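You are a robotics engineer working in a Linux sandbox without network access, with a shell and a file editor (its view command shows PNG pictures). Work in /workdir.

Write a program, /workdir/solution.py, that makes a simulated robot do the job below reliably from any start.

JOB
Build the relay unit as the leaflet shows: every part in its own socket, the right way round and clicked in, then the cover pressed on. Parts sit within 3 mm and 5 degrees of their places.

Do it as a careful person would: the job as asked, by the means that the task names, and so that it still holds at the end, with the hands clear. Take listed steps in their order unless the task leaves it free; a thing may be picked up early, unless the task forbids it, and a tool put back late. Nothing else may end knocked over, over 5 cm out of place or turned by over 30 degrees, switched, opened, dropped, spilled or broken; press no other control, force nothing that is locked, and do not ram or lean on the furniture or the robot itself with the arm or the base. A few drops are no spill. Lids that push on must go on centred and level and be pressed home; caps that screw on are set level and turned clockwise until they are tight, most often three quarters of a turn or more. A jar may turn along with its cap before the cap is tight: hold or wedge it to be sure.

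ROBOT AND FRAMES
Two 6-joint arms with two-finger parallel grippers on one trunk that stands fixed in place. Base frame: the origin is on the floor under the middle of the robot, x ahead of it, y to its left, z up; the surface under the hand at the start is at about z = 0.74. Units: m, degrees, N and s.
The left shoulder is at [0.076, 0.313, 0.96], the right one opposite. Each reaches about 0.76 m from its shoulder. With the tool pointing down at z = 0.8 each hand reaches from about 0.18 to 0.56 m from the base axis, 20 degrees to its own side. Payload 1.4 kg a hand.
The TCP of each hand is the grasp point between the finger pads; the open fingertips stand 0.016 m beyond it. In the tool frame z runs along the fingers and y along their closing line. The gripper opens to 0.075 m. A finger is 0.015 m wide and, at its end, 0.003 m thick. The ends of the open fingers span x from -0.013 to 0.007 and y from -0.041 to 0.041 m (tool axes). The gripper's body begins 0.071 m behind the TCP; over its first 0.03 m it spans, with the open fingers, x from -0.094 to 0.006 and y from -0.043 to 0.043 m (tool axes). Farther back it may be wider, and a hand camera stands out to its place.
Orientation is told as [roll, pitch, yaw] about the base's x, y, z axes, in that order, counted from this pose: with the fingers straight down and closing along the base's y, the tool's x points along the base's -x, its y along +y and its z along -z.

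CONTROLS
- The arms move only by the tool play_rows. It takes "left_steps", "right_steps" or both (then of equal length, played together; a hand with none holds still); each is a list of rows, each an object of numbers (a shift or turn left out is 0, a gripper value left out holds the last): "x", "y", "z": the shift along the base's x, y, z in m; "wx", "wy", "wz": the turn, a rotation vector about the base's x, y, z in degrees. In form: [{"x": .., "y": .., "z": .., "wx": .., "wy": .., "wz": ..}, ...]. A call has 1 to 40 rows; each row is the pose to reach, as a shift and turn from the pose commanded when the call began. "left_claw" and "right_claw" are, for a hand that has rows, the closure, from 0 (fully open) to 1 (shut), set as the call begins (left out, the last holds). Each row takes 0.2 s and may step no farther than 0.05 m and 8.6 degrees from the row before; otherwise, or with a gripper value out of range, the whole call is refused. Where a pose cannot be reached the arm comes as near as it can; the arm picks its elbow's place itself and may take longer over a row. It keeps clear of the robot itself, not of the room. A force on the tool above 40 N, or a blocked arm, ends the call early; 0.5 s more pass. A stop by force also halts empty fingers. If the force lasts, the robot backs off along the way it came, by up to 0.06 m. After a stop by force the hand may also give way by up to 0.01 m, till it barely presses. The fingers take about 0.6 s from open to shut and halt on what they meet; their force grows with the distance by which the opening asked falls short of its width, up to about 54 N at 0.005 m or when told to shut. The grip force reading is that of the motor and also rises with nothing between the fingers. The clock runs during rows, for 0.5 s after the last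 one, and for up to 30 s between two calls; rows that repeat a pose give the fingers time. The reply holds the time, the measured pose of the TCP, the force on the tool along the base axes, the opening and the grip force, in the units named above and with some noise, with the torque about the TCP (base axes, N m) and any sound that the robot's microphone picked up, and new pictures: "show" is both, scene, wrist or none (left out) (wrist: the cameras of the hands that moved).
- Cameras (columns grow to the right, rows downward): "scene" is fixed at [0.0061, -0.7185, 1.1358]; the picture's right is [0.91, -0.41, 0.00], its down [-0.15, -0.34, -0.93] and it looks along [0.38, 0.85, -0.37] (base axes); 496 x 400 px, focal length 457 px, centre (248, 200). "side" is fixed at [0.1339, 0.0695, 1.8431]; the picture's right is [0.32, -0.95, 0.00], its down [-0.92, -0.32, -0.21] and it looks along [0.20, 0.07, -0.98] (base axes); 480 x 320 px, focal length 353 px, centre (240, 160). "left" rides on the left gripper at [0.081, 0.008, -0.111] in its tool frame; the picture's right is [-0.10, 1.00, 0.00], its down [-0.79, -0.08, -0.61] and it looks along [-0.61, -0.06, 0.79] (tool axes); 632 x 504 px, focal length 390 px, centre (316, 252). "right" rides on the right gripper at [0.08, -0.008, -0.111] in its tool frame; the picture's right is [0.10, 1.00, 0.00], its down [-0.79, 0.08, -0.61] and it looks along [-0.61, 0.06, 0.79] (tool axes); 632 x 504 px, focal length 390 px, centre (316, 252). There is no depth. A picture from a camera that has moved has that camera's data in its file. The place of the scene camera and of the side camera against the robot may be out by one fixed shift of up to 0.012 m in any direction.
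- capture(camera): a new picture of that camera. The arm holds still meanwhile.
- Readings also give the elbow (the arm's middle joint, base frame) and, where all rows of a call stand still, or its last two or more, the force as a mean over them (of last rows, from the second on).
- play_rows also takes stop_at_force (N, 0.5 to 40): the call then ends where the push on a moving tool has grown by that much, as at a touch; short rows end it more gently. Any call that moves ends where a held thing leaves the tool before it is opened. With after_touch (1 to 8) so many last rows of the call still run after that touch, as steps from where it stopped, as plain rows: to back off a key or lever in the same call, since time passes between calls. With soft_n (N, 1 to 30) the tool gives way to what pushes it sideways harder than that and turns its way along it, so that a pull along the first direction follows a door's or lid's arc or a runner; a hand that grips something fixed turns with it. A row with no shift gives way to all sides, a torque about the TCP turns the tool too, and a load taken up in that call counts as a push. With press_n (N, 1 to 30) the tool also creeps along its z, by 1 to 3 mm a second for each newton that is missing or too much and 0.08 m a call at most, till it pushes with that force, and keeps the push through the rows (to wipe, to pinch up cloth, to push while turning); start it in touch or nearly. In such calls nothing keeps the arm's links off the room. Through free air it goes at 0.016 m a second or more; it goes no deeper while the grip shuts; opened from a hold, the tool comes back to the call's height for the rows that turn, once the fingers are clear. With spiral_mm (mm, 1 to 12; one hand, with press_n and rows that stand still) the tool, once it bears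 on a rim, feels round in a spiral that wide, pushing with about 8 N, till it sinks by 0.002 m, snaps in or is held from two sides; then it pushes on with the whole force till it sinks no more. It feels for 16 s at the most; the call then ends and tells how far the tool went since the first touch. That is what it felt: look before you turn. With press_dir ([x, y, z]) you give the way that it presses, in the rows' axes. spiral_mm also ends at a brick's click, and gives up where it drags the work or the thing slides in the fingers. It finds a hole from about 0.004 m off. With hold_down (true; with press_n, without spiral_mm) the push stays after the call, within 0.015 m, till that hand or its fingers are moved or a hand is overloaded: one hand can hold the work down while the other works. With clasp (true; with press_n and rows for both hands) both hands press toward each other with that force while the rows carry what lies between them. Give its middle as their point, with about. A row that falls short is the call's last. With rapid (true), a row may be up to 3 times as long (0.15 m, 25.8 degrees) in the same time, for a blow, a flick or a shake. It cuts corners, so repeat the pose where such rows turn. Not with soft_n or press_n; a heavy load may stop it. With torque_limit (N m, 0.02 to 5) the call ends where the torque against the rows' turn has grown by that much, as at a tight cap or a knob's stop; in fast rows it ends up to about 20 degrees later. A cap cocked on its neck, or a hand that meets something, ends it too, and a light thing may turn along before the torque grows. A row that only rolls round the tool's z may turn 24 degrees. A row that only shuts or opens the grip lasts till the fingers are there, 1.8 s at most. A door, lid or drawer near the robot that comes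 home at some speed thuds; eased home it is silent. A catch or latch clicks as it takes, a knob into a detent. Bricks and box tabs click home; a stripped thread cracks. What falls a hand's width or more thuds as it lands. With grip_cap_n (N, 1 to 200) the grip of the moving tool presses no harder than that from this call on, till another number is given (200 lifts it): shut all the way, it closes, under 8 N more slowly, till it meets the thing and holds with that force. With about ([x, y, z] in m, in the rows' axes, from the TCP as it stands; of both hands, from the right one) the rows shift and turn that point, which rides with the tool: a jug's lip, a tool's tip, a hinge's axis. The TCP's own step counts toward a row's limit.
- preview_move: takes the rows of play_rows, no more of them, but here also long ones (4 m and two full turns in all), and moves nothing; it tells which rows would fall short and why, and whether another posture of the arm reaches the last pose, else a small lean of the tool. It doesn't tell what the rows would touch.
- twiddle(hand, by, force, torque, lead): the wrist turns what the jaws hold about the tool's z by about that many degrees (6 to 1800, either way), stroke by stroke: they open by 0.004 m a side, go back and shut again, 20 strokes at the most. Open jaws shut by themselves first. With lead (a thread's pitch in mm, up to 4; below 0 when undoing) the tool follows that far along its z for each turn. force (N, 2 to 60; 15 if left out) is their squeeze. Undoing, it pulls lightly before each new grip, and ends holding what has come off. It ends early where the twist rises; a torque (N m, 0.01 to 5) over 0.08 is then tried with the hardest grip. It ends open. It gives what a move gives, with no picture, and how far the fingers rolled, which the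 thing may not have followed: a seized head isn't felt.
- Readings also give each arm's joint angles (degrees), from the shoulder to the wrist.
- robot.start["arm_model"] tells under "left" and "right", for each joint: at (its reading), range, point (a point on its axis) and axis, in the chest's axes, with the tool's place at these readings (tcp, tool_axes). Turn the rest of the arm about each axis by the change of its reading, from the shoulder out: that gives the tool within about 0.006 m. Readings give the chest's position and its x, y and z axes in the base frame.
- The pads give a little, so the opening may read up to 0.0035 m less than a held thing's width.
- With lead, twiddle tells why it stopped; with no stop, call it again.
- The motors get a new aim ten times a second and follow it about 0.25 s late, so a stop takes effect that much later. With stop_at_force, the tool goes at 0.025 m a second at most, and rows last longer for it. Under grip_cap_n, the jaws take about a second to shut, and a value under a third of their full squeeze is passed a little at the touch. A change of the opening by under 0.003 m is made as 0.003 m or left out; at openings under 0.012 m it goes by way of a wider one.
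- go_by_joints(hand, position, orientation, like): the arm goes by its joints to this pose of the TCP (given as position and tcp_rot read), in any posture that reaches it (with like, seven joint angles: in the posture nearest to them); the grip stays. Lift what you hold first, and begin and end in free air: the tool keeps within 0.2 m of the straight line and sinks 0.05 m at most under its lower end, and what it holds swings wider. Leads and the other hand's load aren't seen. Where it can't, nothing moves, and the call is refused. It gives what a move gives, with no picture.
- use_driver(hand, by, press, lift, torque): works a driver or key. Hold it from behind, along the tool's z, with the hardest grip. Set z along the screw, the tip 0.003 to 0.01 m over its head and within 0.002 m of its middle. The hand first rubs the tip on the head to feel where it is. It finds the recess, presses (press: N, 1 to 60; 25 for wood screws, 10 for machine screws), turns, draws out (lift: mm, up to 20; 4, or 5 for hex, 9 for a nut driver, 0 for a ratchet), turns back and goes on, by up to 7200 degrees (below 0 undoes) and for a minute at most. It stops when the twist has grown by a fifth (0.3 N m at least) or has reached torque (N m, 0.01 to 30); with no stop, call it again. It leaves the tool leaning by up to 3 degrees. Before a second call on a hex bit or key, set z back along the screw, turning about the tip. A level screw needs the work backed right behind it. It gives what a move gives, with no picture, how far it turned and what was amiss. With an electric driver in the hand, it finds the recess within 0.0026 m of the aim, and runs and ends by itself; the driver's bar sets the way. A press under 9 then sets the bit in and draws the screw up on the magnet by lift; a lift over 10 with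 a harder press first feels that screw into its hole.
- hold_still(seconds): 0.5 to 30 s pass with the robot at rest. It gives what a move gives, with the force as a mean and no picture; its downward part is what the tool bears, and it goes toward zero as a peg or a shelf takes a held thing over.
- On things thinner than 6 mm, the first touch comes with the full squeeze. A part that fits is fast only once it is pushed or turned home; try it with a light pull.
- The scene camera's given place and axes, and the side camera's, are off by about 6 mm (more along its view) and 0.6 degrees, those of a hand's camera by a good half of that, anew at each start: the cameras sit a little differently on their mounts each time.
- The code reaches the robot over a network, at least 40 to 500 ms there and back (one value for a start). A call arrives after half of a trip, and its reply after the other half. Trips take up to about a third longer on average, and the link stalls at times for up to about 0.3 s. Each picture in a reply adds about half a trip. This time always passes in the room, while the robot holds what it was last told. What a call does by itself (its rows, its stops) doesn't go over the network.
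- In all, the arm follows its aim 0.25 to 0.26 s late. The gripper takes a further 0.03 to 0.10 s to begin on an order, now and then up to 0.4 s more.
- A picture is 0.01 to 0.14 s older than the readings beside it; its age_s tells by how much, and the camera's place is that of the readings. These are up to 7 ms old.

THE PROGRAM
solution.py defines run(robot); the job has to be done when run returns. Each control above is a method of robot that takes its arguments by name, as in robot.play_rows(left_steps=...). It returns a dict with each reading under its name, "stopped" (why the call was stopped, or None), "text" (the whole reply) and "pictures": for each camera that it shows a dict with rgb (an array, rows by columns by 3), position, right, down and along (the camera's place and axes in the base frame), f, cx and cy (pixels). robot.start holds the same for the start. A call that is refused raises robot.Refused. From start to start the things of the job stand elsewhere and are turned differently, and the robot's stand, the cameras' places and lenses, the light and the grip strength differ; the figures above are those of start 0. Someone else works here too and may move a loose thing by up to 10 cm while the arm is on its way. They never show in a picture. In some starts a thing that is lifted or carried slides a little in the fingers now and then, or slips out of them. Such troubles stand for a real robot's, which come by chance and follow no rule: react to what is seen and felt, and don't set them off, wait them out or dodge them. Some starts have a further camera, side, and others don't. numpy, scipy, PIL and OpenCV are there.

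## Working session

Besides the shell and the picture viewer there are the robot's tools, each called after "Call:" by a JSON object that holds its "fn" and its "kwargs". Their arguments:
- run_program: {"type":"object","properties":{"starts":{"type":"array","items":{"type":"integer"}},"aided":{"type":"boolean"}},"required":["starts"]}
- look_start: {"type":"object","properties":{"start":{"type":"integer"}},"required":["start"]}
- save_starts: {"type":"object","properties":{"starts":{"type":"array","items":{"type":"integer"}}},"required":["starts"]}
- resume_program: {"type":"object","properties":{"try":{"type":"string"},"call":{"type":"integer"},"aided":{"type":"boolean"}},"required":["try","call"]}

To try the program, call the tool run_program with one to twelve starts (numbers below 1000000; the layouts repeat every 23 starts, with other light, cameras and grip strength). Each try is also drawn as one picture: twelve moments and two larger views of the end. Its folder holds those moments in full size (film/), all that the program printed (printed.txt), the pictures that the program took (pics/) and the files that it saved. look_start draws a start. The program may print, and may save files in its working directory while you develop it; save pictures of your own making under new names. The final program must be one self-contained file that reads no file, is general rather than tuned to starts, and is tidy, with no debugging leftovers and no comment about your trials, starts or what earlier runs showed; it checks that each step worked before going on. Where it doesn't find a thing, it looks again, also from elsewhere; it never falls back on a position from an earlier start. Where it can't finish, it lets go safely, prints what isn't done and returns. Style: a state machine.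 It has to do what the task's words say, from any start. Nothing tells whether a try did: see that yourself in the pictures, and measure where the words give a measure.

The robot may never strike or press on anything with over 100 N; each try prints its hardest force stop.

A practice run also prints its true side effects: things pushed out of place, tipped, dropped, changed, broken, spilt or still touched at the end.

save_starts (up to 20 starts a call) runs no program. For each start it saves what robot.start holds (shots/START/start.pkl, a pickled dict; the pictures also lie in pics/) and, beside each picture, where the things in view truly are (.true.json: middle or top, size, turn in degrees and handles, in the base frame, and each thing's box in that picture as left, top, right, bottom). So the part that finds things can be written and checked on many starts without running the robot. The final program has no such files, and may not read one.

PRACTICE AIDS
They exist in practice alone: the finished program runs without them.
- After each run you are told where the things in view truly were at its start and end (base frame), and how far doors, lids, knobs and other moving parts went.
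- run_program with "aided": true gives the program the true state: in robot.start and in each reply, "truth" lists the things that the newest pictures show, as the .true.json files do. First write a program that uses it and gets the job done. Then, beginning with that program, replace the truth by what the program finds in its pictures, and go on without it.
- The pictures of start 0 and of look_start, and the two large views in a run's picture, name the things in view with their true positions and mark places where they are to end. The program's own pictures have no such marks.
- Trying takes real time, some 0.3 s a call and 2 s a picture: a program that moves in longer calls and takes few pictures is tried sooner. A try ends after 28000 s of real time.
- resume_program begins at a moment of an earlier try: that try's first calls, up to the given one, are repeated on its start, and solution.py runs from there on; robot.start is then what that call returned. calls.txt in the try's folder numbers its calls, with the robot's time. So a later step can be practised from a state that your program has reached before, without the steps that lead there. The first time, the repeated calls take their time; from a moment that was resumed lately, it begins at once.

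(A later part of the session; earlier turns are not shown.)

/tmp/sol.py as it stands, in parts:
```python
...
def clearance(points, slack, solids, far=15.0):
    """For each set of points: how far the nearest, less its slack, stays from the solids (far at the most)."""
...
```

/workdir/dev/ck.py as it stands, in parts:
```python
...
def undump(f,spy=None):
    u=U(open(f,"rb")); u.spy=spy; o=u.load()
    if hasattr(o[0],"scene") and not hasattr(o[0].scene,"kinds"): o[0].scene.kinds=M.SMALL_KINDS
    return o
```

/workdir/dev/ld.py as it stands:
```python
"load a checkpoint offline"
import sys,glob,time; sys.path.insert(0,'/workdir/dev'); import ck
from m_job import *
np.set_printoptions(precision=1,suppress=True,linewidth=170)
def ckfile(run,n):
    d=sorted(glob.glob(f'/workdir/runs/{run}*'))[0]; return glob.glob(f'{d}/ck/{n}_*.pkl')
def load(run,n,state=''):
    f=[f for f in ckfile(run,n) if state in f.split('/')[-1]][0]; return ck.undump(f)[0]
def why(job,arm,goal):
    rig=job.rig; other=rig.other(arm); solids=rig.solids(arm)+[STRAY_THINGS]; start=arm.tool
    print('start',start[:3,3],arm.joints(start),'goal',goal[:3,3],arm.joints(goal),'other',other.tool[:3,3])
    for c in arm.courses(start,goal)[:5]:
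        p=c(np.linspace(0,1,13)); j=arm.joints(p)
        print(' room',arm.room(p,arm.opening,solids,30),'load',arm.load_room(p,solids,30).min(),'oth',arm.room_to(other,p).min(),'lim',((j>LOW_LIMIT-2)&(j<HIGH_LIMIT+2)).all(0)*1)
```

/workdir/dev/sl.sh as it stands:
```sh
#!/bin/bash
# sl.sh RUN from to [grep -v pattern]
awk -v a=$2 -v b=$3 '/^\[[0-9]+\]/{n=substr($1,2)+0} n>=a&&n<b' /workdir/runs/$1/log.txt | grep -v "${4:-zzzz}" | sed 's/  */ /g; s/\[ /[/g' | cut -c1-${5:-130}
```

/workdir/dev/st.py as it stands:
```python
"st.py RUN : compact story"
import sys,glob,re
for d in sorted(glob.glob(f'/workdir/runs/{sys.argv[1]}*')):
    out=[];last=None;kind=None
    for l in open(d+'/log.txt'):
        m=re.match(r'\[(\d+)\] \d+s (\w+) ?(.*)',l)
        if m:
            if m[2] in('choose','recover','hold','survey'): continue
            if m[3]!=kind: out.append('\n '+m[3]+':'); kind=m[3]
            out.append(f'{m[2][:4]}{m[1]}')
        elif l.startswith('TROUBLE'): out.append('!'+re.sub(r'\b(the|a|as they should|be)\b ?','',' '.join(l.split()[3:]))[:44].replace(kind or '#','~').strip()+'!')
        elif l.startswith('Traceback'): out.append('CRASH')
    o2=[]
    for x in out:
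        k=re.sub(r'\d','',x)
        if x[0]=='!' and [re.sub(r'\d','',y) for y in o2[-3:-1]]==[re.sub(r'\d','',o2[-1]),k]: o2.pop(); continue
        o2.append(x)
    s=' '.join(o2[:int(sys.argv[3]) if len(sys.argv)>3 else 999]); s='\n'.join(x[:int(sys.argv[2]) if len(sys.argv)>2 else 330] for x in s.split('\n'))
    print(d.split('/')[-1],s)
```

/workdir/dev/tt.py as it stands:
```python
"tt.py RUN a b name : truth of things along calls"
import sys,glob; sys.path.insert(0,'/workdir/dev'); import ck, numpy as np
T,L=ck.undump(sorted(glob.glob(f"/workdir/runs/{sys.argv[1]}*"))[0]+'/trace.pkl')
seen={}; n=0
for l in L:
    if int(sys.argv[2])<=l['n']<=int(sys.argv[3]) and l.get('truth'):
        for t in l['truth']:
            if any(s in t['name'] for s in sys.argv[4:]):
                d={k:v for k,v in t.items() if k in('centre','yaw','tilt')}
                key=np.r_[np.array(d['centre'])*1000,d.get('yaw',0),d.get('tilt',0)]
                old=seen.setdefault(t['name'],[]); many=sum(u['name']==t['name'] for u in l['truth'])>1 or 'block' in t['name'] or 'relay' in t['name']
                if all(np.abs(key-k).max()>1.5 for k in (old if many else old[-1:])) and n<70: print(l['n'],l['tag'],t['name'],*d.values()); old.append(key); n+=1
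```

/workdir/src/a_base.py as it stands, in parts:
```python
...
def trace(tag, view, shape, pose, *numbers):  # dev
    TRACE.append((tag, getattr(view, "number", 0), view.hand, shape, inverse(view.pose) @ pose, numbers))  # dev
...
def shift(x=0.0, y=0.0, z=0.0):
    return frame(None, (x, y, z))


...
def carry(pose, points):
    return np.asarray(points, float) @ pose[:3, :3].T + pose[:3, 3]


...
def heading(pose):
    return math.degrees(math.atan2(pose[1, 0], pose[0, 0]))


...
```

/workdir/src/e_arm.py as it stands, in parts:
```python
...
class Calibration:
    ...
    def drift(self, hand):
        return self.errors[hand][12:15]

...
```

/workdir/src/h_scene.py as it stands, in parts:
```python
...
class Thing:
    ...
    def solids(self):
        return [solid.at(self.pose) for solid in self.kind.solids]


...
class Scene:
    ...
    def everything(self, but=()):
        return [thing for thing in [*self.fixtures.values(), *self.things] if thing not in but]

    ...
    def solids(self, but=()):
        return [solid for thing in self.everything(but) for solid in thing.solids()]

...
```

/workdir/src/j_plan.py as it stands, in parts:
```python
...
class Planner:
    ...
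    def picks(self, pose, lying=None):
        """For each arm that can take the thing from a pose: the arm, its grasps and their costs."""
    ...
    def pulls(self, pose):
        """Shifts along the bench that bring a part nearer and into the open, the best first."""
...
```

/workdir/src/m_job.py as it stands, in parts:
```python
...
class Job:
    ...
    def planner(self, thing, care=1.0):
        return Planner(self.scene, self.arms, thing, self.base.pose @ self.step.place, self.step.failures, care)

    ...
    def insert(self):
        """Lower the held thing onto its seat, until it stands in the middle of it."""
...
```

```bash
cd /workdir; cat src/i_reach.py; cat src/e_arm.py
```

```text
from h_scene import *

# ----------------------------------------------------------------------------- room to move

TIP = np.array([1.4, 0.0, 16.0])
BODY = [box(104, 116, -93, -59, -42), box(64, 64, -190, -93, -44), box(50, 56, -143, -93, 88), box(90, 26, -136, -112, 25)]
# Balls that stand for the limbs: number of the link, place in it, radius.
LIMBS = ([(1, (0, 0, z), 48) for z in (140, 200, 264)] + [(2, (-55, 0, z), 42) for z in (50, 110, 170)]
         + [(3, (0, 0, 0), 45), (4, (0, 0, 0), 42), (6, (-42, 0, -85), 70), (6, (88, 0, -118), 38)])
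LIMB_RADII = np.array([radius for _, _, radius in LIMBS], float)
FOREARM = slice(3, 8)


def gripper_cloud():
    """Points on the gripper, the play that each needs, and the side of the finger that carries it (0: none)."""
    rows = []
    for z in (16, 13, 9.5, 5.5, 1, -4, -10, -17, -25, -35, -47):
        front, back, inner, outer = (np.interp(-z, -FINGER[:, 0], column) for column in FINGER.T[1:])
        for x in np.linspace(back, front, min(6, math.ceil((front - back) / 4) + 1)):
            rows += [(x, side * y, z, 0.03 * (16 - z), side) for side in (-1, 1) for y in (inner, outer)]
    rows += [(*point, 3, 0) for solid in BODY for point in solid.skin(45)]
    rows = np.array(rows, np.float32)
    return rows[:, :3], rows[:, 3], rows[:, 4]


CLOUD, CLOUD_PLAY, CLOUD_SIDE = gripper_cloud()


def carry_all(poses, points):
    """carry for an array of poses."""
    poses = poses.astype(np.float32)
    return points.astype(np.float32) @ poses[:, :3, :3].transpose(0, 2, 1) + poses[:, None, :3, 3]


def inverses(poses):
    out = np.tile(np.eye(4), (len(poses), 1, 1))
    out[:, :3, :3] = poses[:, :3, :3].transpose(0, 2, 1)
    out[:, :3, 3:] = -out[:, :3, :3] @ poses[:, :3, 3:]
    return out


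def moved(poses, offsets):
    out = poses.copy()
    out[..., :3, 3] += offsets
    return out


def gripper_points(poses, openings):
    spread = np.multiply.outer(np.broadcast_to(openings, len(poses)) / 2, CLOUD_SIDE).astype(np.float32)
    return carry_all(poses, CLOUD) + spread[..., None] * poses[:, None, :3, 1].astype(np.float32)


def gripper_distance(points, openings):
    """A lower bound of the distance from the gripper, for sets of points in its frame."""
    x, y, z = np.ascontiguousarray(np.moveaxis(points, -1, 0))
    y, depth = np.abs(y), 16 - z
    across = y - np.reshape(openings, (-1, 1)).astype(np.float32) / 2
    back, outer = np.minimum(-3.2 - 0.89 * depth, 36.3 - 1.65 * depth), np.maximum(2.1 + 0.175 * depth, 0.42 * depth - 4.8)
    least = functools.reduce(np.maximum, (-depth, depth - 78, x - 8, (back - x) * 0.76, -across, across - outer))
    for solid in BODY:
        (left, _, low), (right, side, high) = solid.low.tolist(), solid.high.tolist()
        least = np.minimum(least, functools.reduce(np.maximum, (left - x, x - right, y - side, low - z, z - high)))
    return least


def limb_points(hand, joints):
    chain = links(hand, joints)
    return np.stack([chain[link][..., :3, :] @ (*place, 1) for link, place, _ in LIMBS], -2)


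def strain(joints, care=1.0):
    """Cost of postures: none in the middle of the joints' ranges, infinite near their ends and with a straight elbow."""
    margins = np.minimum(joints - LOW_LIMIT, HIGH_LIMIT - joints)
    possible = (margins.min(-1) > 3 * care) & (joints[..., 2] > 20 + 12 * care)
    margins[..., 2] = np.minimum(margins[..., 2], (joints[..., 2] - 26) * 0.55)
    margins[..., 4] = (margins[..., 4] - 6) * 0.6
    return np.where(possible, (np.maximum(20 - margins, 0) ** 2).sum(-1) / 100, np.inf)


def tight(room, least, care=1.0):
    """Cost of having little room."""
    return np.where(room >= least * care, (1.3 * least / np.maximum(room, least / 3)) ** 2, np.inf)


class Arm:
    """One arm: its readings, the pose that it aims at, its camera's mount and what it holds."""

    def __init__(self, name, calibration):
        self.name, self.calibration = name, calibration
        self.reading = self.aim = self.mount = None
        self.opening, self.shut, self.force, self.gain = OPEN, False, np.zeros(3), np.ones(3)
        self.held = self.grasp = None

    @property
    def tool(self):
        return self.calibration.true_pose(self.name, joints_for(self.name, self.reading))

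    @property
    def home(self):
        return shift(280, SIDE[self.name] * 430, TABLE + 210) @ spin(2, SIDE[self.name] * 30) @ spin(1, 180)

    @property
    def emptied(self):
        """Whether the fingers have shut farther than the grasp allows."""
        return self.opening < max(self.grasp.width - 4.5, 0.6)

    def joints(self, poses):
        return joints_for(self.name, inverse(self.calibration.foot_error(self.name)) @ poses)

    def poses(self, joints):
        return self.calibration.foot_error(self.name) @ links(self.name, joints)[-1]

    def angles(self, poses):
        """The joint angles as the motors count them; the elbow's is straighter by the reach that the drift costs."""
        joints = self.joints(moved(poses, -self.calibration.drift(self.name))) - self.calibration.errors[self.name][:6]
        loss = np.abs(self.calibration.outward_drift(self.name, joints[..., 0])) / (UPPER_ARM + FOREARM_LENGTH)
        span = np.minimum(np.cos(np.radians(joints[..., 2] - STRAIGHT) / 2) + loss, 1)
        joints[..., 2] = STRAIGHT + 2 * np.degrees(np.arccos(span))
        return joints

    def strain(self, poses, care=1.0):
        return strain(self.angles(poses), care)

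    def within_reach(self, pose):
        """The pose, tipped about the fingertips as little as it takes to keep the joints off their ends."""
        x, y, _ = pose[:3, 3] - shoulder(self.name)
        foot = shift(*carry(pose, TIP)) @ spin(2, math.degrees(math.atan2(y, x)))
        poses = foot @ spins(1, np.array(sorted(range(-24, 25, 2), key=abs))) @ inverse(foot) @ pose
        angles = self.angles(poses)
        margins = np.minimum(angles - LOW_LIMIT, HIGH_LIMIT - angles)[:, 2:4] - (14, 3)
        return poses[np.minimum(margins.min(1), 0).argmax()]

    def softness(self, poses):
        """How many mm the arm gives for each newton that pushes up on the fingertips."""
        chain, tips = links(self.name, self.joints(poses)), poses[:, :3, :3] @ TIP + poses[:, :3, 3]
        levers = [np.cross(link[:, :3, axis], tips - link[:, :3, 3])[:, 2] for link, (axis, _) in zip(chain, JOINT_AXES)]
        return (1 / JOINT_STIFFNESS) @ np.square(levers) / 1000

    def room(self, poses, openings, solids, far=15.0):
        """How far the gripper and the limbs stay from solids at each pose."""
        limbs = limb_points(self.name, self.joints(poses))[:, FOREARM]
        return np.minimum(clearance(gripper_points(poses, openings), CLOUD_PLAY, solids, far),
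                          clearance(limbs, LIMB_RADII[FOREARM], solids, far))

    def load_room(self, poses, solids, far=15.0):
        """The same for the thing that is held."""
        if self.held is None:
            return np.full(len(poses), far)
        return clearance(carry_all(poses @ inverse(self.grasp.pose), self.held.kind.skin), 0.0, solids, far)

    def room_to(self, other, poses):
        """How far it stays from the other arm."""
        points = gripper_points(inverse(other.tool) @ poses, self.opening)
        grippers = (gripper_distance(points, other.opening) - CLOUD_PLAY).min(1)
        return np.minimum(grippers, limb_room(self, poses, other, other.tool[None]))

    def courses(self, start, goal):
        """Ways by the joints from one pose to another, raised more and more, as functions of the share done."""
        first, last = self.joints(start), self.joints(goal)

        def course(lift, back, shares):
            poses = self.poses(first + shares[:, None] * (last - first))
            inward = unit((shoulder(self.name) - poses[:, :3, 3]) * (1, 1, 0))
            rise = lift * np.sin(math.pi / 2 * np.minimum(1, 4 * np.minimum(shares, 1 - shares)))
            return moved(poses, rise[:, None] * (UP + back * inward))

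        return [functools.partial(course, 0, 0)] + [
            functools.partial(course, lift, back) for lift in (30, 70, 120) for back in (0, 0.5, 1.2)]

    def way(self, start, goal, groups, other, wanted):
        """Poses along a way that keeps the wanted room to each group of solids, except near its ends; or None."""
        shares = np.linspace(0, 1, 61)
        for course in self.courses(start, goal):
            poses = course(shares)
            room = np.array([np.minimum(self.room(poses, self.opening, solids, 30), self.load_room(poses, solids, 30))
                             for solids in groups] + [self.room_to(other, poses)])
            gone, left = (np.linalg.norm(poses[:, :3, 3] - pose[:3, 3], axis=1) for pose in (start, goal))
            first, last = np.minimum(room[:, :1], wanted) - 1.5, np.minimum(room[:, -1:], wanted) - 1.5
            needed = np.minimum(wanted, np.minimum(first + gone * wanted / 150, last + left * wanted / 150))
            joints = self.angles(poses)
            low, high = np.min([LOW_LIMIT + 3, *joints[[0, -1]]], 0), np.max([HIGH_LIMIT - 3, *joints[[0, -1]]], 0)
            straightest = min(STRAIGHT + 1, *joints[[0, -1], 2] - 1)
            if (room >= needed).all() and (joints > low - 1).all() and (joints < high + 1).all() and joints[:, 2].min() > straightest:
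                steps = np.array([apart(a, b) for a, b in zip(poses, poses[1:])]) / (34, 6.5)
                effort = np.r_[0, np.cumsum(np.maximum(steps.max(1), np.abs(np.diff(joints, axis=0)).max(1) / 9) + 1e-6)]
                marks = np.linspace(0, effort[-1], math.ceil(effort[-1]) + 1)[1:]
                return list(course(np.interp(marks, effort, shares)))
        return None

    def viewpoints(self, point, distance, solids, earlier):
        """Tool poses from which the camera sees a point beyond the fingers, and their costs.

        Views from the earlier camera places cost more.
        """
        x, y, _ = point - shoulder(self.name)
        grid = np.array(list(itertools.product(range(-60, 61, 20), range(-30, 41, 10), range(-90, 91, 30), (1, 1.25, 1.6))))
        turns = spins(2, grid[:, 0]) @ spins(1, 180 - grid[:, 1]) @ spins(2, grid[:, 0] + grid[:, 2])
        turns = spin(2, math.degrees(math.atan2(y, x))) @ turns
        camera = inverse(self.mount)
        ray = camera[:3, :3] @ unit((0, -0.31, 1))
        sight = turns[:, :3, :3] @ ray
        eyes = point - sight * distance * grid[:, 3:]
        poses = moved(turns, eyes - turns[:, :3, :3] @ camera[:3, 3])
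        costs = self.strain(poses) + 5 * (grid[:, 3] - 1) + 12 * (sight[:, 2] + 0.88) ** 2 + (grid[:, 2] / 150) ** 2
        for eye in earlier:
            costs += 5 * np.exp(-(np.linalg.norm(sight - unit(point - eye), axis=1) / 0.45) ** 2)
        good = np.nonzero(np.isfinite(costs))[0]
        lines = point - sight[good, None] * np.linspace(12, 150, 30)[:, None]
        blocked = clearance(lines, 0.0, [solid for solid in solids if solid.distance(point[None])[0] > 3], 8.0) < 2
        return poses[good], costs[good] + 4 * blocked + tight(self.room(poses[good], self.opening, solids, 30), 14)


def limb_room(arm, poses, other, other_poses):
    """How far the limbs of two arms stay from each other and from the other gripper."""
    own, theirs = limb_points(arm.name, arm.joints(poses)), limb_points(other.name, other.joints(other_poses))
    gaps = np.linalg.norm(own[:, :, None] - theirs[:, None], axis=3) - LIMB_RADII - LIMB_RADII[:, None]
    gaps[:, -2:, -2:] = np.inf
    return gaps.min((1, 2)) - 15
from d_fit import *

# ----------------------------------------------------------------------------- the arms

LOW_LIMIT = np.array([-148.0, -88.0, 2.0, -88.0, -88.0, -118.0])
HIGH_LIMIT = np.array([148.0, 118.0, 175.0, 88.0, 88.0, 118.0])
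JOINT_AXES = ((2, 1), (1, 1), (1, 1), (1, 1), (0, -1), (2, 1))
JOINT_PLACES = ((60, 300, 960), (20, 0, 0), (0, 0, 264), (-60, 0, 245), (0, 0, 74), (0, 0, 0))
UPPER_ARM, FOREARM_LENGTH, STRAIGHT = 264.0, math.hypot(60, 245), math.degrees(math.atan2(60, 245))
TOOL_PLACE = np.array([44.0, 0.0, 166.3])
LINK_MASSES = ((1, (0, 0, 132), 1.2), (2, (-50, 0, 125), 1.0), (3, (0, 0, 60), 0.45), (4, (0, 0, 10), 0.4),
               (5, (0, 0, 70), 0.7))
JOINT_STIFFNESS = np.array([80.0, 80.0, 80.0, 10.0, 10.0, 10.0])
STEP_UNITS = np.r_[np.ones(3), np.full(3, math.pi / 180)]


def shoulder(hand):
    return np.array(JOINT_PLACES[0], float) * (1, SIDE[hand], 1)


def spins(axis, degrees):
    """spin for an array of angles."""
    c, s = np.cos(np.radians(degrees)), np.sin(np.radians(degrees))
    i, j = (axis + 1) % 3, (axis + 2) % 3
    poses = np.tile(np.eye(4), np.shape(degrees) + (1, 1))
    poses[..., i, i], poses[..., i, j], poses[..., j, i], poses[..., j, j] = c, -s, s, c
    return poses


def links(hand, joints):
    """Poses of the six links and of the tool, for one set of joint angles or an array of them."""
    poses, pose = [], np.eye(4)
    for number, ((axis, sign), place) in enumerate(zip(JOINT_AXES, JOINT_PLACES)):
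        pose = pose @ shift(*(place if number else shoulder(hand))) @ spins(axis, sign * joints[..., number])
        poses.append(pose)
    return poses + [pose @ shift(*TOOL_PLACE)]


def joints_for(hand, poses, loss=None):
    """Joint angles for tool poses, or for the nearest ones in reach.

    loss is a function of the shoulder's direction: by how many mm the reach falls short of the straight arm's.
    """
    rot = poses[..., :3, :3]
    wrist = poses[..., :3, 3] - rot @ TOOL_PLACE - shoulder(hand)
    pan = np.degrees(np.arctan2(wrist[..., 1], wrist[..., 0]))
    local = spins(2, -pan)[..., :3, :3] @ rot
    sway = np.degrees(np.arcsin(np.clip(local[..., 1, 2], -1, 1)))
    pitch = (np.degrees(np.arctan2(local[..., 0, 2], local[..., 2, 2])) + 45) % 360 - 45
    rest = (spins(0, sway) @ spins(1, -pitch))[..., :3, :3] @ local
    roll = np.degrees(np.arctan2(rest[..., 1, 0], rest[..., 0, 0]))
    out = np.hypot(wrist[..., 0], wrist[..., 1]) - 20 - 74 * np.sin(np.radians(pitch))
    up = wrist[..., 2] - 74 * np.cos(np.radians(pitch))
    upper, fore = UPPER_ARM, FOREARM_LENGTH
    span = np.minimum(np.hypot(out, up), upper + fore - (loss(pan) if loss else 0))
    bend = np.arccos(np.clip((span ** 2 - upper ** 2 - fore ** 2) / (2 * upper * fore), -1, 1))
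    lift = np.degrees(np.arctan2(out, up) - np.arctan2(fore * np.sin(bend), upper + fore * np.cos(bend)))
    elbow = np.degrees(bend) + STRAIGHT
    return np.stack([pan, lift, elbow, pitch - lift - elbow, sway, roll], -1)


def joint_lines(chain):
    """Direction of each joint's axis and a point on it."""
    axes = np.stack([sign * link[..., :3, axis] for link, (axis, sign) in zip(chain, JOINT_AXES)], -2)
    return axes, np.stack([link[..., :3, 3] for link in chain[:6]], -2)


def jacobian(chain):
    """Step of the tool for one degree of each joint."""
    (axes, points), rot = joint_lines(chain), chain[-1][..., :3, :3]
    moves = np.cross(axes, chain[-1][..., None, :3, 3] - points)
    return np.concatenate([moves @ rot, axes @ rot], -1).swapaxes(-1, -2) * (math.pi / 180)


def gravity_torques(chain):
    """Torque of the links' weight about each joint, in N m."""
    (axes, points), torques = joint_lines(chain), 0
    for number, place, mass in LINK_MASSES:
        levers = chain[number][..., None, :3, :] @ (*place, 1) - points
        torques += (levers[..., 0] * axes[..., 1] - levers[..., 1] * axes[..., 0]) * (np.arange(6) <= number) * mass * 0.00981
    return torques


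class Calibration:
    """How the tools' true poses differ from their readings, learnt from sightings of things that stand still.

    Each arm has 24 errors: an offset and a give under gravity in every joint, a level drift that its joints make
    together, a lean of its foot, and a step at its tool.
    """

    USUAL = np.r_[0, 0.8, 0, 0, 0, 0, 0, 0.03, 0, 0.45, 0.8, 0, 1, 0, 0, 0, -1.1, 0, -1.3, 0, 0, 0, 0, 0]
    SPREAD = np.diag([0.3, 0.9, 0.8, 2.7, 1.6, 2.7, 0.01, 0.1, 0.25, 0.4, 0.5, 0.1,
                      2.5, 1.5, 1.8, 0.3, 0.5, 0.1, 0.7, 0.4, 1.2, 0.3, 0.3, 0.3])
    # The drift and the shoulder make up for most of what the wrist's offsets shift the fingertips by.
    SPREAD[[12, 0, 13, 13], [3, 4, 4, 5]] = 11.3, -0.42, -1.7, -1.27
    ON_TABLE = np.diag([30.0, 30.0, 1.0, 0.1, 0.1, 10.0] * STEP_UNITS)
    NOISE = np.linalg.inv(stiffness(0.5, 0.12))

    def __init__(self):
        self.errors = {hand: self.USUAL for hand in SIDE}
        self.marks, self.guesses, self.sightings = {}, {}, []

    def drift(self, hand):
        return self.errors[hand][12:15]

    def outward_drift(self, hand, pan):
        return self.drift(hand)[0] * np.cos(np.radians(pan)) + self.drift(hand)[1] * np.sin(np.radians(pan))

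    def foot_error(self, hand):
        foot = shift(*shoulder(hand))
        return foot @ frame(turn(np.radians(self.errors[hand][15:18]))) @ inverse(foot)

    def tool_error(self, hand):
        return nudge(np.eye(4), self.errors[hand][18:] * STEP_UNITS)

    def true_joints(self, hand, joints):
        chain, errors = links(hand, joints), self.errors[hand]
        moves = jacobian(chain) * np.repeat((1, 300), 3)[:, None]
        push = np.einsum("...ij,...i->...j", moves[..., :3, :], self.drift(hand) @ chain[-1][..., :3, :3])
        drift = np.linalg.solve(moves.swapaxes(-1, -2) @ moves + 0.03 * np.eye(6), push[..., None])[..., 0]
        return joints + errors[:6] + errors[6:12] * gravity_torques(chain) + drift

    def true_pose(self, hand, joints):
        return self.foot_error(hand) @ links(hand, self.true_joints(hand, joints))[-1] @ self.tool_error(hand)

    def readings_for(self, hand, poses):
        """The readings at which the tool truly has these poses; an inward drift costs twice its length in reach."""
        plain = inverse(self.foot_error(hand)) @ np.array(poses) @ inverse(self.tool_error(hand))
        goal, joints = (joints_for(hand, plain, lambda pan: spare + 2 * np.maximum(-self.outward_drift(hand, pan), 0))
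                        for spare in (1, 12))
        for _ in range(24):
            joints = joints + 0.6 * (goal - self.true_joints(hand, joints))
        return list(links(hand, joints)[-1])

    def slopes(self, hand, joints):
        """Step of the true tool by each of the arm's errors."""
        chain = links(hand, joints)
        moves = jacobian(chain)
        foot = step_map(shift(*-shoulder(hand)) @ chain[-1]) * STEP_UNITS
        return np.c_[moves, moves * gravity_torques(chain), foot, np.diag(STEP_UNITS)]

    def add_mark(self, name, pose):
        """Name a thing that stands level on the table."""
        self.marks[name] = self.guesses[name] = shift(pose[0, 3], pose[1, 3], TABLE) @ spin(2, heading(pose))

    def sight(self, name, view, fit):
        """Note where a view showed a mark."""
        weight = np.linalg.inv(4 * np.linalg.inv(fit.info + stiffness(50, 30)) + self.NOISE)
        self.sightings.append((name, view.hand, view.joints, inverse(view.tool) @ fit.pose, weight,
                               self.slopes(view.hand, view.joints)))

    def has_seen(self, name, view):
        return any(name == sighting[0] and view.joints is sighting[2] for sighting in self.sightings)

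    def solve(self, rounds=3):
        hands, names = list(SIDE), list(self.marks)
        spread = block_diag(self.SPREAD, self.SPREAD, *[self.ON_TABLE] * len(names))
        prior = np.linalg.inv(spread @ spread.T)
        for number in range(rounds):
            now = np.concatenate([self.errors[hand] - self.USUAL for hand in hands]
                                 + [step_to(self.guesses[name], self.marks[name]) for name in names])
            normal, push = prior.copy(), -prior @ now
            for name, hand, joints, seen, weight, slopes in self.sightings:
                miss = step_to(self.marks[name], self.true_pose(hand, joints) @ seen)
                rows, first, mark = np.zeros((6, len(now))), 24 * hands.index(hand), 48 + 6 * names.index(name)
                rows[:, first:first + 24], rows[:, mark:mark + 6] = step_map(seen) @ slopes, -np.eye(6)
                weight = weight / (1 + (miss @ weight @ miss) / 30 * (number > 0))
                normal += rows.T @ weight @ rows
                push -= rows.T @ weight @ miss
            change = np.linalg.solve(normal, push)
            for i, hand in enumerate(hands):
                self.errors[hand] = self.errors[hand] + change[24 * i:24 * i + 24]
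            for i, name in enumerate(names):
                self.marks[name] = nudge(self.marks[name], change[48 + 6 * i:54 + 6 * i])
```

```bash
cd /workdir; cat > /tmp/a.py <<'E'
import sys; sys.path.insert(0,'/workdir/dev')
from ld import *
run='040_start9'
job=load(run,614,'drag'); t=job.thing; sc=job.scene
print(t.kind.name,t.middle,t.pose[2,:3],[ (n,sc.calibration.drift(n)) for n in SIDE])
for x in sc.everything(): print(x.kind.name,x.middle,heading(x.pose))
pl=job.planner(t)
for c,p in pl.pulls(t.pose)[:14]: print(round(c,2),p)
t0=time.time()
for dx in (0,-20,-40,-60):
  row=[]
  for dy in (-80,-60,-40,-20,0,20,40,60,80):
    pose=shift(dx,dy)@t.pose
    st=pl.picks(pose)
    free=clearance(carry(pose,t.kind.skin)[None]+2*UP,0.0,pl.solids[len(FURNITURE):],30)[0]
    row.append(f"{min([c.min() for _,_,c in st],default=99):5.1f}({free:3.0f})")
  print(dx,*row)
print(time.time()-t0)
E
python /tmp/a.py; python dev/tr.py 040_start9 609 full=1 >/dev/null; ls runs/040_start9/pics | grep -E "^(60|61)" | head -20
```

```text
blue fuse [ 649.8 -216.2  742.9] [-0.  1.  0.] [('left', array([ 3.5, -1.5, -0.3])), ('right', array([-21.9,   0.4,   0.2]))]
nest [534.4  52.2 752.2] -89.42689409531533
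left tray [597.6 317.2 745.7] -89.7830536117553
right tray [ 555.5 -259.9  746.1] -88.96117043972625
rest [386.  340.9 748. ] -93.0
leaflet [855.6  24.7 876. ] -83.0
cover [ 383.8 -300.1  781.5] 101.1601923942437
terminal block [ 548.4 -249.6  754.9] 89.10299887391717
terminal block [521.4 -91.4 747.9] 80.16398707651355
green fuse [ 535.9 -170.3  750.4] -133.6027133669025
terminal block [358.4 -66.1 746.8] 33.56031332605263
heat sink [361.7 148.2 747.6] 162.3454507615045
terminal block [ 677.6 -344.   746.8] 169.83036364274167
unit [534.5  51.9 776.6] -89.42689409531533
radio module [677.9 336.3 749.4] -169.57173022077734
radio module [686.8 339.1 748.6] -169.01202357485667
blue fuse [ 649.8 -216.2  742.9] 58.484631935776775
6.42 [ -4.2 -23.6   0. ]
6.51 [  4.2 -23.6   0. ]
6.65 [-4.2 23.6  0. ]
6.69 [  6.9 -39.4   0. ]
6.7 [ -6.9 -39.4   0. ]
6.84 [ 4.2 23.6  0. ]
6.91 [ 12.  -20.8   0. ]
6.94 [ 10.4 -59.1   0. ]
7.02 [-12.  -20.8   0. ]
7.08 [-10.4 -59.1   0. ]
7.08 [-6.9 39.4  0. ]
7.2 [12.  20.8  0. ]
7.22 [-12.   20.8   0. ]
7.23 [ 6.9 39.4  0. ]
0  99.0( 16)  99.0( 16)  99.0( 17)  99.0( 17)  99.0( 17)  99.0( 18)  99.0( 18)  99.0( 19)  99.0( 19)
-20  99.0( -3)  99.0( -3)  99.0( -2)  99.0( -2)  99.0( -2)  99.0( -1)  99.0( -1)  99.0(  0)  99.0(  8)
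-40  99.0( -3)  99.0( -3)  99.0( -3)  99.0( -3)  99.0( -3)  99.0( -3)  99.0( -3)  99.0( -3)  99.0(  4)
-60  99.0( -3)  99.0( -3)  99.0( -3)  99.0( -3)  99.0( -3)  99.0( -3)  99.0( -3)  99.0( -3)  99.0(  4)
0.35245370864868164
600_right.json
600_right.png
604_right.json
604_right.png
608_right.json
608_right.png
609_left.json
609_left.png
611_right.json
611_right.png
612_left.json
612_left.png
614_right.json
614_right.png
615_left.json
615_left.png
617_right.json
617_right.png
618_left.json
618_left.png
```

```bash
cd /workdir; head -12 src/a_base.py; grep -n "def clearance" -A22 src/*.py | head -40; python dev/st.py 040_start12 260 | grep -n "block"; grep -n "drag\|force" runs/040_start12/log.txt | head -30; python dev/tt.py 040_start12 690 800 block | head -30
```

```text
import copy
import functools
import itertools
import math

import cv2
import numpy as np
from numpy.lib.stride_tricks import sliding_window_view
from scipy.linalg import block_diag

cv2.setNumThreads(1)
TRACE = []  # dev
src/b_shape.py:139:def clearance(points, slack, solids, far=15.0):
src/b_shape.py-140-    """For each set of points: how far the nearest, less its slack, stays from the solids (far at the most)."""
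src/b_shape.py-141-    count, size = points.shape[:2]
src/b_shape.py-142-    flat, slack = points.reshape(-1, 3), np.broadcast_to(slack, (count, size)).ravel()
src/b_shape.py-143-    least = np.full(count, far)
src/b_shape.py-144-    lows, highs = np.ascontiguousarray(flat.T - (slack + far)), np.ascontiguousarray(flat.T + (slack + far))
src/b_shape.py-145-    low, high = lows.min(1, initial=1e9), highs.max(1, initial=-1e9)
src/b_shape.py-146-    for solid in solids:
src/b_shape.py-147-        if (solid.low < high).all() and (solid.high > low).all():
src/b_shape.py-148-            near = np.nonzero((lows[0] < solid.high[0]) & (highs[0] > solid.low[0]) & (lows[2] < solid.high[2]))[0]
src/b_shape.py-149-            near = near[(lows[1, near] < solid.high[1]) & (highs[1, near] > solid.low[1])]
src/b_shape.py-150-            np.minimum.at(least, near // size, solid.distance(flat[near]) - slack[near])
src/b_shape.py-151-    return least
10: terminal block: insp555 pick558 hand569 inse591 push601 rele604 insp607 pick612 put_624 insp628 pick632 hand643 inse668 push686 rele689 insp692 pick698 drag698 insp709 insp711 insp713 pick715 drag715 insp725 pick730 drag730 insp741 insp743 pick747 drag747 ins
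786:[698] 737s drag terminal block
787:    drag right tilt 16.00 [  19.1 -108.3    0. ] [-3.1 17.8 -3.3] [ 27.2  27.6 131.4  36.4   8.8 103.5]
789:    dragged [-0.9  0.4  1.7] [  21.2 -107.6   -2.6]
798:[715] 755s drag terminal block
799:    drag right tilt 16.00 [ 4.2 23.6  0. ] [ -2.  -11.3   4.8] [ 30.5  26.9 129.3  37.8  11.2 -46.6]
801:    dragged [0.4 0.2 0.6] [-1.3 21.1  3.7]
807:[730] 766s drag terminal block
808:    drag right tilt 16.00 [ 10.4 -59.1   0. ] [-3.2 18.  -3.5] [ 40.7  31.2 123.7  38.1  12.7 -50.6]
810:    dragged [ 0.9 -0.1  0.1] [ 19.5 -55.2  -2.3]
818:[747] 781s drag terminal block
819:    drag right tilt 24.00 [ 55.  -95.3   0. ] [0.  0.  8.1] [ 11.5  27.7 131.9  44.2   8.9  94.9]
821:    dragged [-0.8  0.5  1. ] [ 62.2 -98.   -9.4]
829:[763] 795s drag terminal block
830:    drag right tilt 24.00 [ 55.  -95.3   0. ] [0.  0.  8.7] [ 11.5  30.9 128.2  44.8   9.   75.1]
832:    dragged [ 0.  -0.4  0.7] [ 65.3 -99.1  -9.8]
840:[779] 808s drag terminal block
841:    drag right tilt 24.00 [ 55.  -95.3   0. ] [-6.1 10.5  5.1] [ 32.8  30.  124.5  45.4  16.9 -65. ]
843:    dragged [ 1.7 -0.1 -0.2] [ 55.2 -94.4   1.3]
690 release terminal block [0.391, 0.222, 0.775] -90.0 0
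690 release terminal block [0.391, 0.191, 0.775] -91.0 2
690 release terminal block [0.232, -0.153, 0.747] -6.0 90
690 release terminal block [0.284, 0.033, 0.747] 146.0 90
691 release terminal block [0.391, 0.191, 0.775] -91.0 0
705 drag terminal block [0.232, -0.157, 0.747] -6.0 90
706 drag terminal block [0.229, -0.189, 0.747] -10.0 90
722 drag terminal block [0.229, -0.178, 0.747] -9.0 90
723 drag terminal block [0.229, -0.168, 0.747] -9.0 90
738 drag terminal block [0.226, -0.193, 0.747] -39.0 90
770 drag terminal block [0.227, -0.194, 0.747] -41.0 90
786 drag terminal block [0.275, -0.277, 0.747] -48.0 90
787 drag terminal block [0.279, -0.284, 0.747] -49.0 90
```

```bash
cd /workdir; python dev/tt.py 040_start12 0 700 block | head -30; grep -n -i "stop" runs/040_start12/log.txt runs/040_start9/log.txt | head; grep -i "stop" runs/040_start12/calls.txt runs/040_start9/calls.txt | cut -c1-250| head; dev/sl.sh 040_start12 689 792 'xxxx' 160
```

```text
1 survey terminal block [0.411, -0.287, 0.747] -76.0 90
1 survey terminal block [0.616, -0.145, 0.747] 139.0 90
1 survey terminal block [0.232, -0.153, 0.747] -6.0 90
1 survey terminal block [0.456, 0.018, 0.747] 168.0 90
567 pick terminal block [0.41, -0.285, 0.747] -76.0 90
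568 pick terminal block [0.407, -0.285, 0.771] -76.0 89
570 hand_over terminal block [0.343, -0.072, 0.872] -170.0 45
592 insert terminal block [0.391, 0.222, 0.802] -90.0 1
594 insert terminal block [0.392, 0.223, 0.787] -90.0 3
596 insert terminal block [0.391, 0.221, 0.786] -90.0 2
600 insert terminal block [0.391, 0.222, 0.776] -90.0 2
604 push terminal block [0.391, 0.222, 0.774] -90.0 2
606 release terminal block [0.391, 0.222, 0.775] -90.0 0
622 pick terminal block [0.458, 0.018, 0.747] 169.0 90
623 pick terminal block [0.454, 0.014, 0.769] 169.0 91
625 put_aside terminal block [0.286, 0.034, 0.803] 146.0 105
626 put_aside terminal block [0.284, 0.034, 0.749] 146.0 105
627 put_aside terminal block [0.284, 0.033, 0.747] 146.0 90
642 pick terminal block [0.61, -0.147, 0.768] 139.0 91
644 hand_over terminal block [0.402, -0.002, 0.869] -171.0 74
669 insert terminal block [0.39, 0.19, 0.8] -90.0 1
671 insert terminal block [0.392, 0.191, 0.788] -90.0 2
675 insert terminal block [0.391, 0.191, 0.786] -90.0 1
679 insert terminal block [0.392, 0.189, 0.78] -91.0 2
681 insert terminal block [0.394, 0.189, 0.786] -91.0 2
685 insert terminal block [0.391, 0.191, 0.776] -91.0 2
689 push terminal block [0.391, 0.191, 0.774] -91.0 2
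691 release terminal block [0.391, 0.191, 0.775] -91.0 0
[689] 728s release terminal block
[692] 729s choose terminal block
[692] 730s inspect terminal block
 first 186.28 0.89 [-0. 1. -0.] [228.7 -153.3 746.9]
 review 398.73 0.90 [0. 1. 0.]
[698] 737s pick terminal block
[698] 737s drag terminal block
 drag right tilt 16.00 [19.1 -108.3 0. ] [-3.1 17.8 -3.3] [27.2 27.6 131.4 36.4 8.8 103.5]
 thing terminal block 0.80 [-1.9 -0.4 0.3 -1.5 1.4 0.4]
 dragged [-0.9 0.4 1.7] [21.2 -107.6 -2.6]
[709] 743s choose terminal block
[709] 744s inspect terminal block
[711] 745s choose terminal block
[711] 745s inspect terminal block
[713] 749s choose terminal block
[713] 749s inspect terminal block
 first 288.42 0.89 [-0. 1. 0.] [226.2 -188.5 746.9]
[715] 754s pick terminal block
[715] 755s drag terminal block
 drag right tilt 16.00 [4.2 23.6 0. ] [-2. -11.3 4.8] [30.5 26.9 129.3 37.8 11.2 -46.6]
 thing terminal block 0.85 [1.3 1.2 0.7 -0.5 -1. 0.7]
 dragged [0.4 0.2 0.6] [-1.3 21.1 3.7]
[725] 761s choose terminal block
[725] 761s inspect terminal block
 first 151.54 0.89 [-0. 1. 0.] [226.1 -169.3 746.9]
 review 314.76 0.91 [0. 1. 0.]
[730] 766s pick terminal block
[730] 766s drag terminal block
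 drag right tilt 16.00 [10.4 -59.1 0. ] [-3.2 18. -3.5] [40.7 31.2 123.7 38.1 12.7 -50.6]
 thing terminal block 0.85 [-0.9 2. 1.1 1.1 -0.1 0.1]
 dragged [0.9 -0.1 0.1] [19.5 -55.2 -2.3]
[741] 772s choose terminal block
[741] 772s inspect terminal block
[743] 774s choose terminal block
[743] 774s inspect terminal block
 first 68.67 0.89 [-0. 1. 0.] [222.5 -192.3 747.1]
 review 408.74 0.91 [-0. 1. 0.]
[747] 781s pick terminal block
[747] 781s drag terminal block
 drag right tilt 24.00 [55. -95.3 0. ] [0. 0. 8.1] [11.5 27.7 131.9 44.2 8.9 94.9]
 thing terminal block 0.87 [-0.1 1.5 -2.4 -3.2 -1.2 -0.1]
 dragged [-0.8 0.5 1. ] [62.2 -98. -9.4]
[757] 786s choose terminal block
[757] 786s inspect terminal block
[759] 789s choose terminal block
[759] 789s inspect terminal block
 first 61.10 0.89 [-0. 1. -0.] [223.1 -192.9 747.2]
 review 413.29 0.91 [-0. 1. 0.]
[763] 795s pick terminal block
[763] 795s drag terminal block
 drag right tilt 24.00 [55. -95.3 0. ] [0. 0. 8.7] [11.5 30.9 128.2 44.8 9. 75.1]
 thing terminal block 0.88 [-0.6 1.4 -1.9 -1.3 -0.3 -1.3]
 dragged [0. -0.4 0.7] [65.3 -99.1 -9.8]
[773] 800s choose terminal block
[773] 800s inspect terminal block
[775] 802s choose terminal block
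[775] 802s inspect terminal block
 first 55.50 0.89 [-0. 1. -0.] [225. -195. 749.6]
 review 408.05 0.91 [-0. 1. 0.]
[779] 808s pick terminal block
[779] 808s drag terminal block
 drag right tilt 24.00 [55. -95.3 0. ] [-6.1 10.5 5.1] [32.8 30. 124.5 45.4 16.9 -65. ]
 thing terminal block 0.87 [1.6 -0.3 0.5 0.9 0.4 -1.6]
 dragged [1.7 -0.1 -0.2] [55.2 -94.4 1.3]
[789] 816s choose terminal block
[789] 816s inspect terminal block
 first 167.96 0.85 [0. 1. 0.] [276.5 -283.8 747. ]
 review 471.36 0.89 [0. 1. 0.]
```

```bash
cd /workdir; cat > dev/stops.py <<'E'
"stops.py RUN : calls that were stopped, and the largest forces"
import sys; sys.path.insert(0,'/workdir/dev')
from ld import *
for d in sorted(glob.glob(f'/workdir/runs/{sys.argv[1]}*')):
    T,L=ck.undump(d+'/trace.pkl'); del T; print(d.split('/')[-1])
    for l in L:
        if l.get('stopped') or 'thud' in str(l.get('text','')) or 'thud' in str(l.get('heard','')):
            print('  ',l['n'],l.get('state'),l['call'],str(l.get('stopped'))[:100],l.get('left_contact_force'),l.get('right_contact_force'),l.get('heard'))
print(L[5].keys())
E
python dev/stops.py 040; cat dev/devrun.py
```

```text
040_start12
   948 None play_rows stopped in row 1 (left hand): the force on the tool passed its limit at 40 N (the readings are from  [0.6, -0.6, 0.5] [-0.1, -0.2, 0.1] None
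040_start13
040_start14
040_start9
   442 None play_rows None [0.3, 0.7, -0.5] [-0.8, -0.3, 1.1] thud
   1064 None play_rows stopped in row 6 (right hand): the force on the tool passed its limit at 40 N (the readings are from [0.7, -0.2, -0.1] [-1.5, 0.7, 1.0] None
dict_keys(['stopped', 'text', 'clock', 'left_position', 'left_tcp_rot', 'left_contact_force', 'left_ft_torque', 'left_opening', 'left_finger_force', 'left_joint angles', 'left_elbow', 'right_position', 'right_tcp_rot', 'right_contact_force', 'right_ft_torque', 'right_opening', 'right_finger_force', 'right_joint angles', 'right_elbow', "right joints allow a turn about the tool's z of", 'chest position', 'chest axes', 'truth', 'n', 'call', 'kw', 'tag'])
"dev runner with checkpoints"
import sys; sys.path.insert(0,'/workdir/src'); sys.path.insert(0,'/workdir/dev')
from m_job import *
import ck,time,traceback,a_base,collections
np.set_printoptions(precision=1,suppress=True,linewidth=170)
def run(robot,resume=None,until=None,hook=None,patient=True,limit=2500):
    spy=ck.Spy(robot); t0=time.time(); troubles=[]
    if resume:
        job,name,spy.n=ck.undump(resume,spy); state=getattr(job,name)
    else: job=Job(spy); state=job.survey
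    def log(*a): print(*a,file=open('log.txt','a'))
    try:
        if hook: state=hook(job) or state
        while state and spy.n<limit and job.patience>-20:
            ck.dump((job,state.__name__,spy.n),f'ck/{spy.n}_{state.__name__}.pkl')
            if until and until(job,state.__name__): break
            spy.tag=state.__name__; job.patience-=1
            log(f'[{spy.n}] {time.time()-t0:.0f}s',state.__name__,job.step.kind.name if job.steps else '')
            try: state=state()
            except (Trouble,ValueError) as trouble:
                log('TROUBLE',spy.n,spy.tag,trouble); troubles.append(spy.n)
                if isinstance(trouble,ValueError): log(traceback.format_exc())
                if not patient or len(troubles)>25: break
                state=job.recover
    except Exception: log(traceback.format_exc()); print(traceback.format_exc()[-300:])
    finally:
        ck.dump((a_base.TRACE,spy.log),'trace.pkl'); print('calls',spy.n,'troubles',len(troubles),'left',len(job.steps),'%.0fs'%(time.time()-t0))
```

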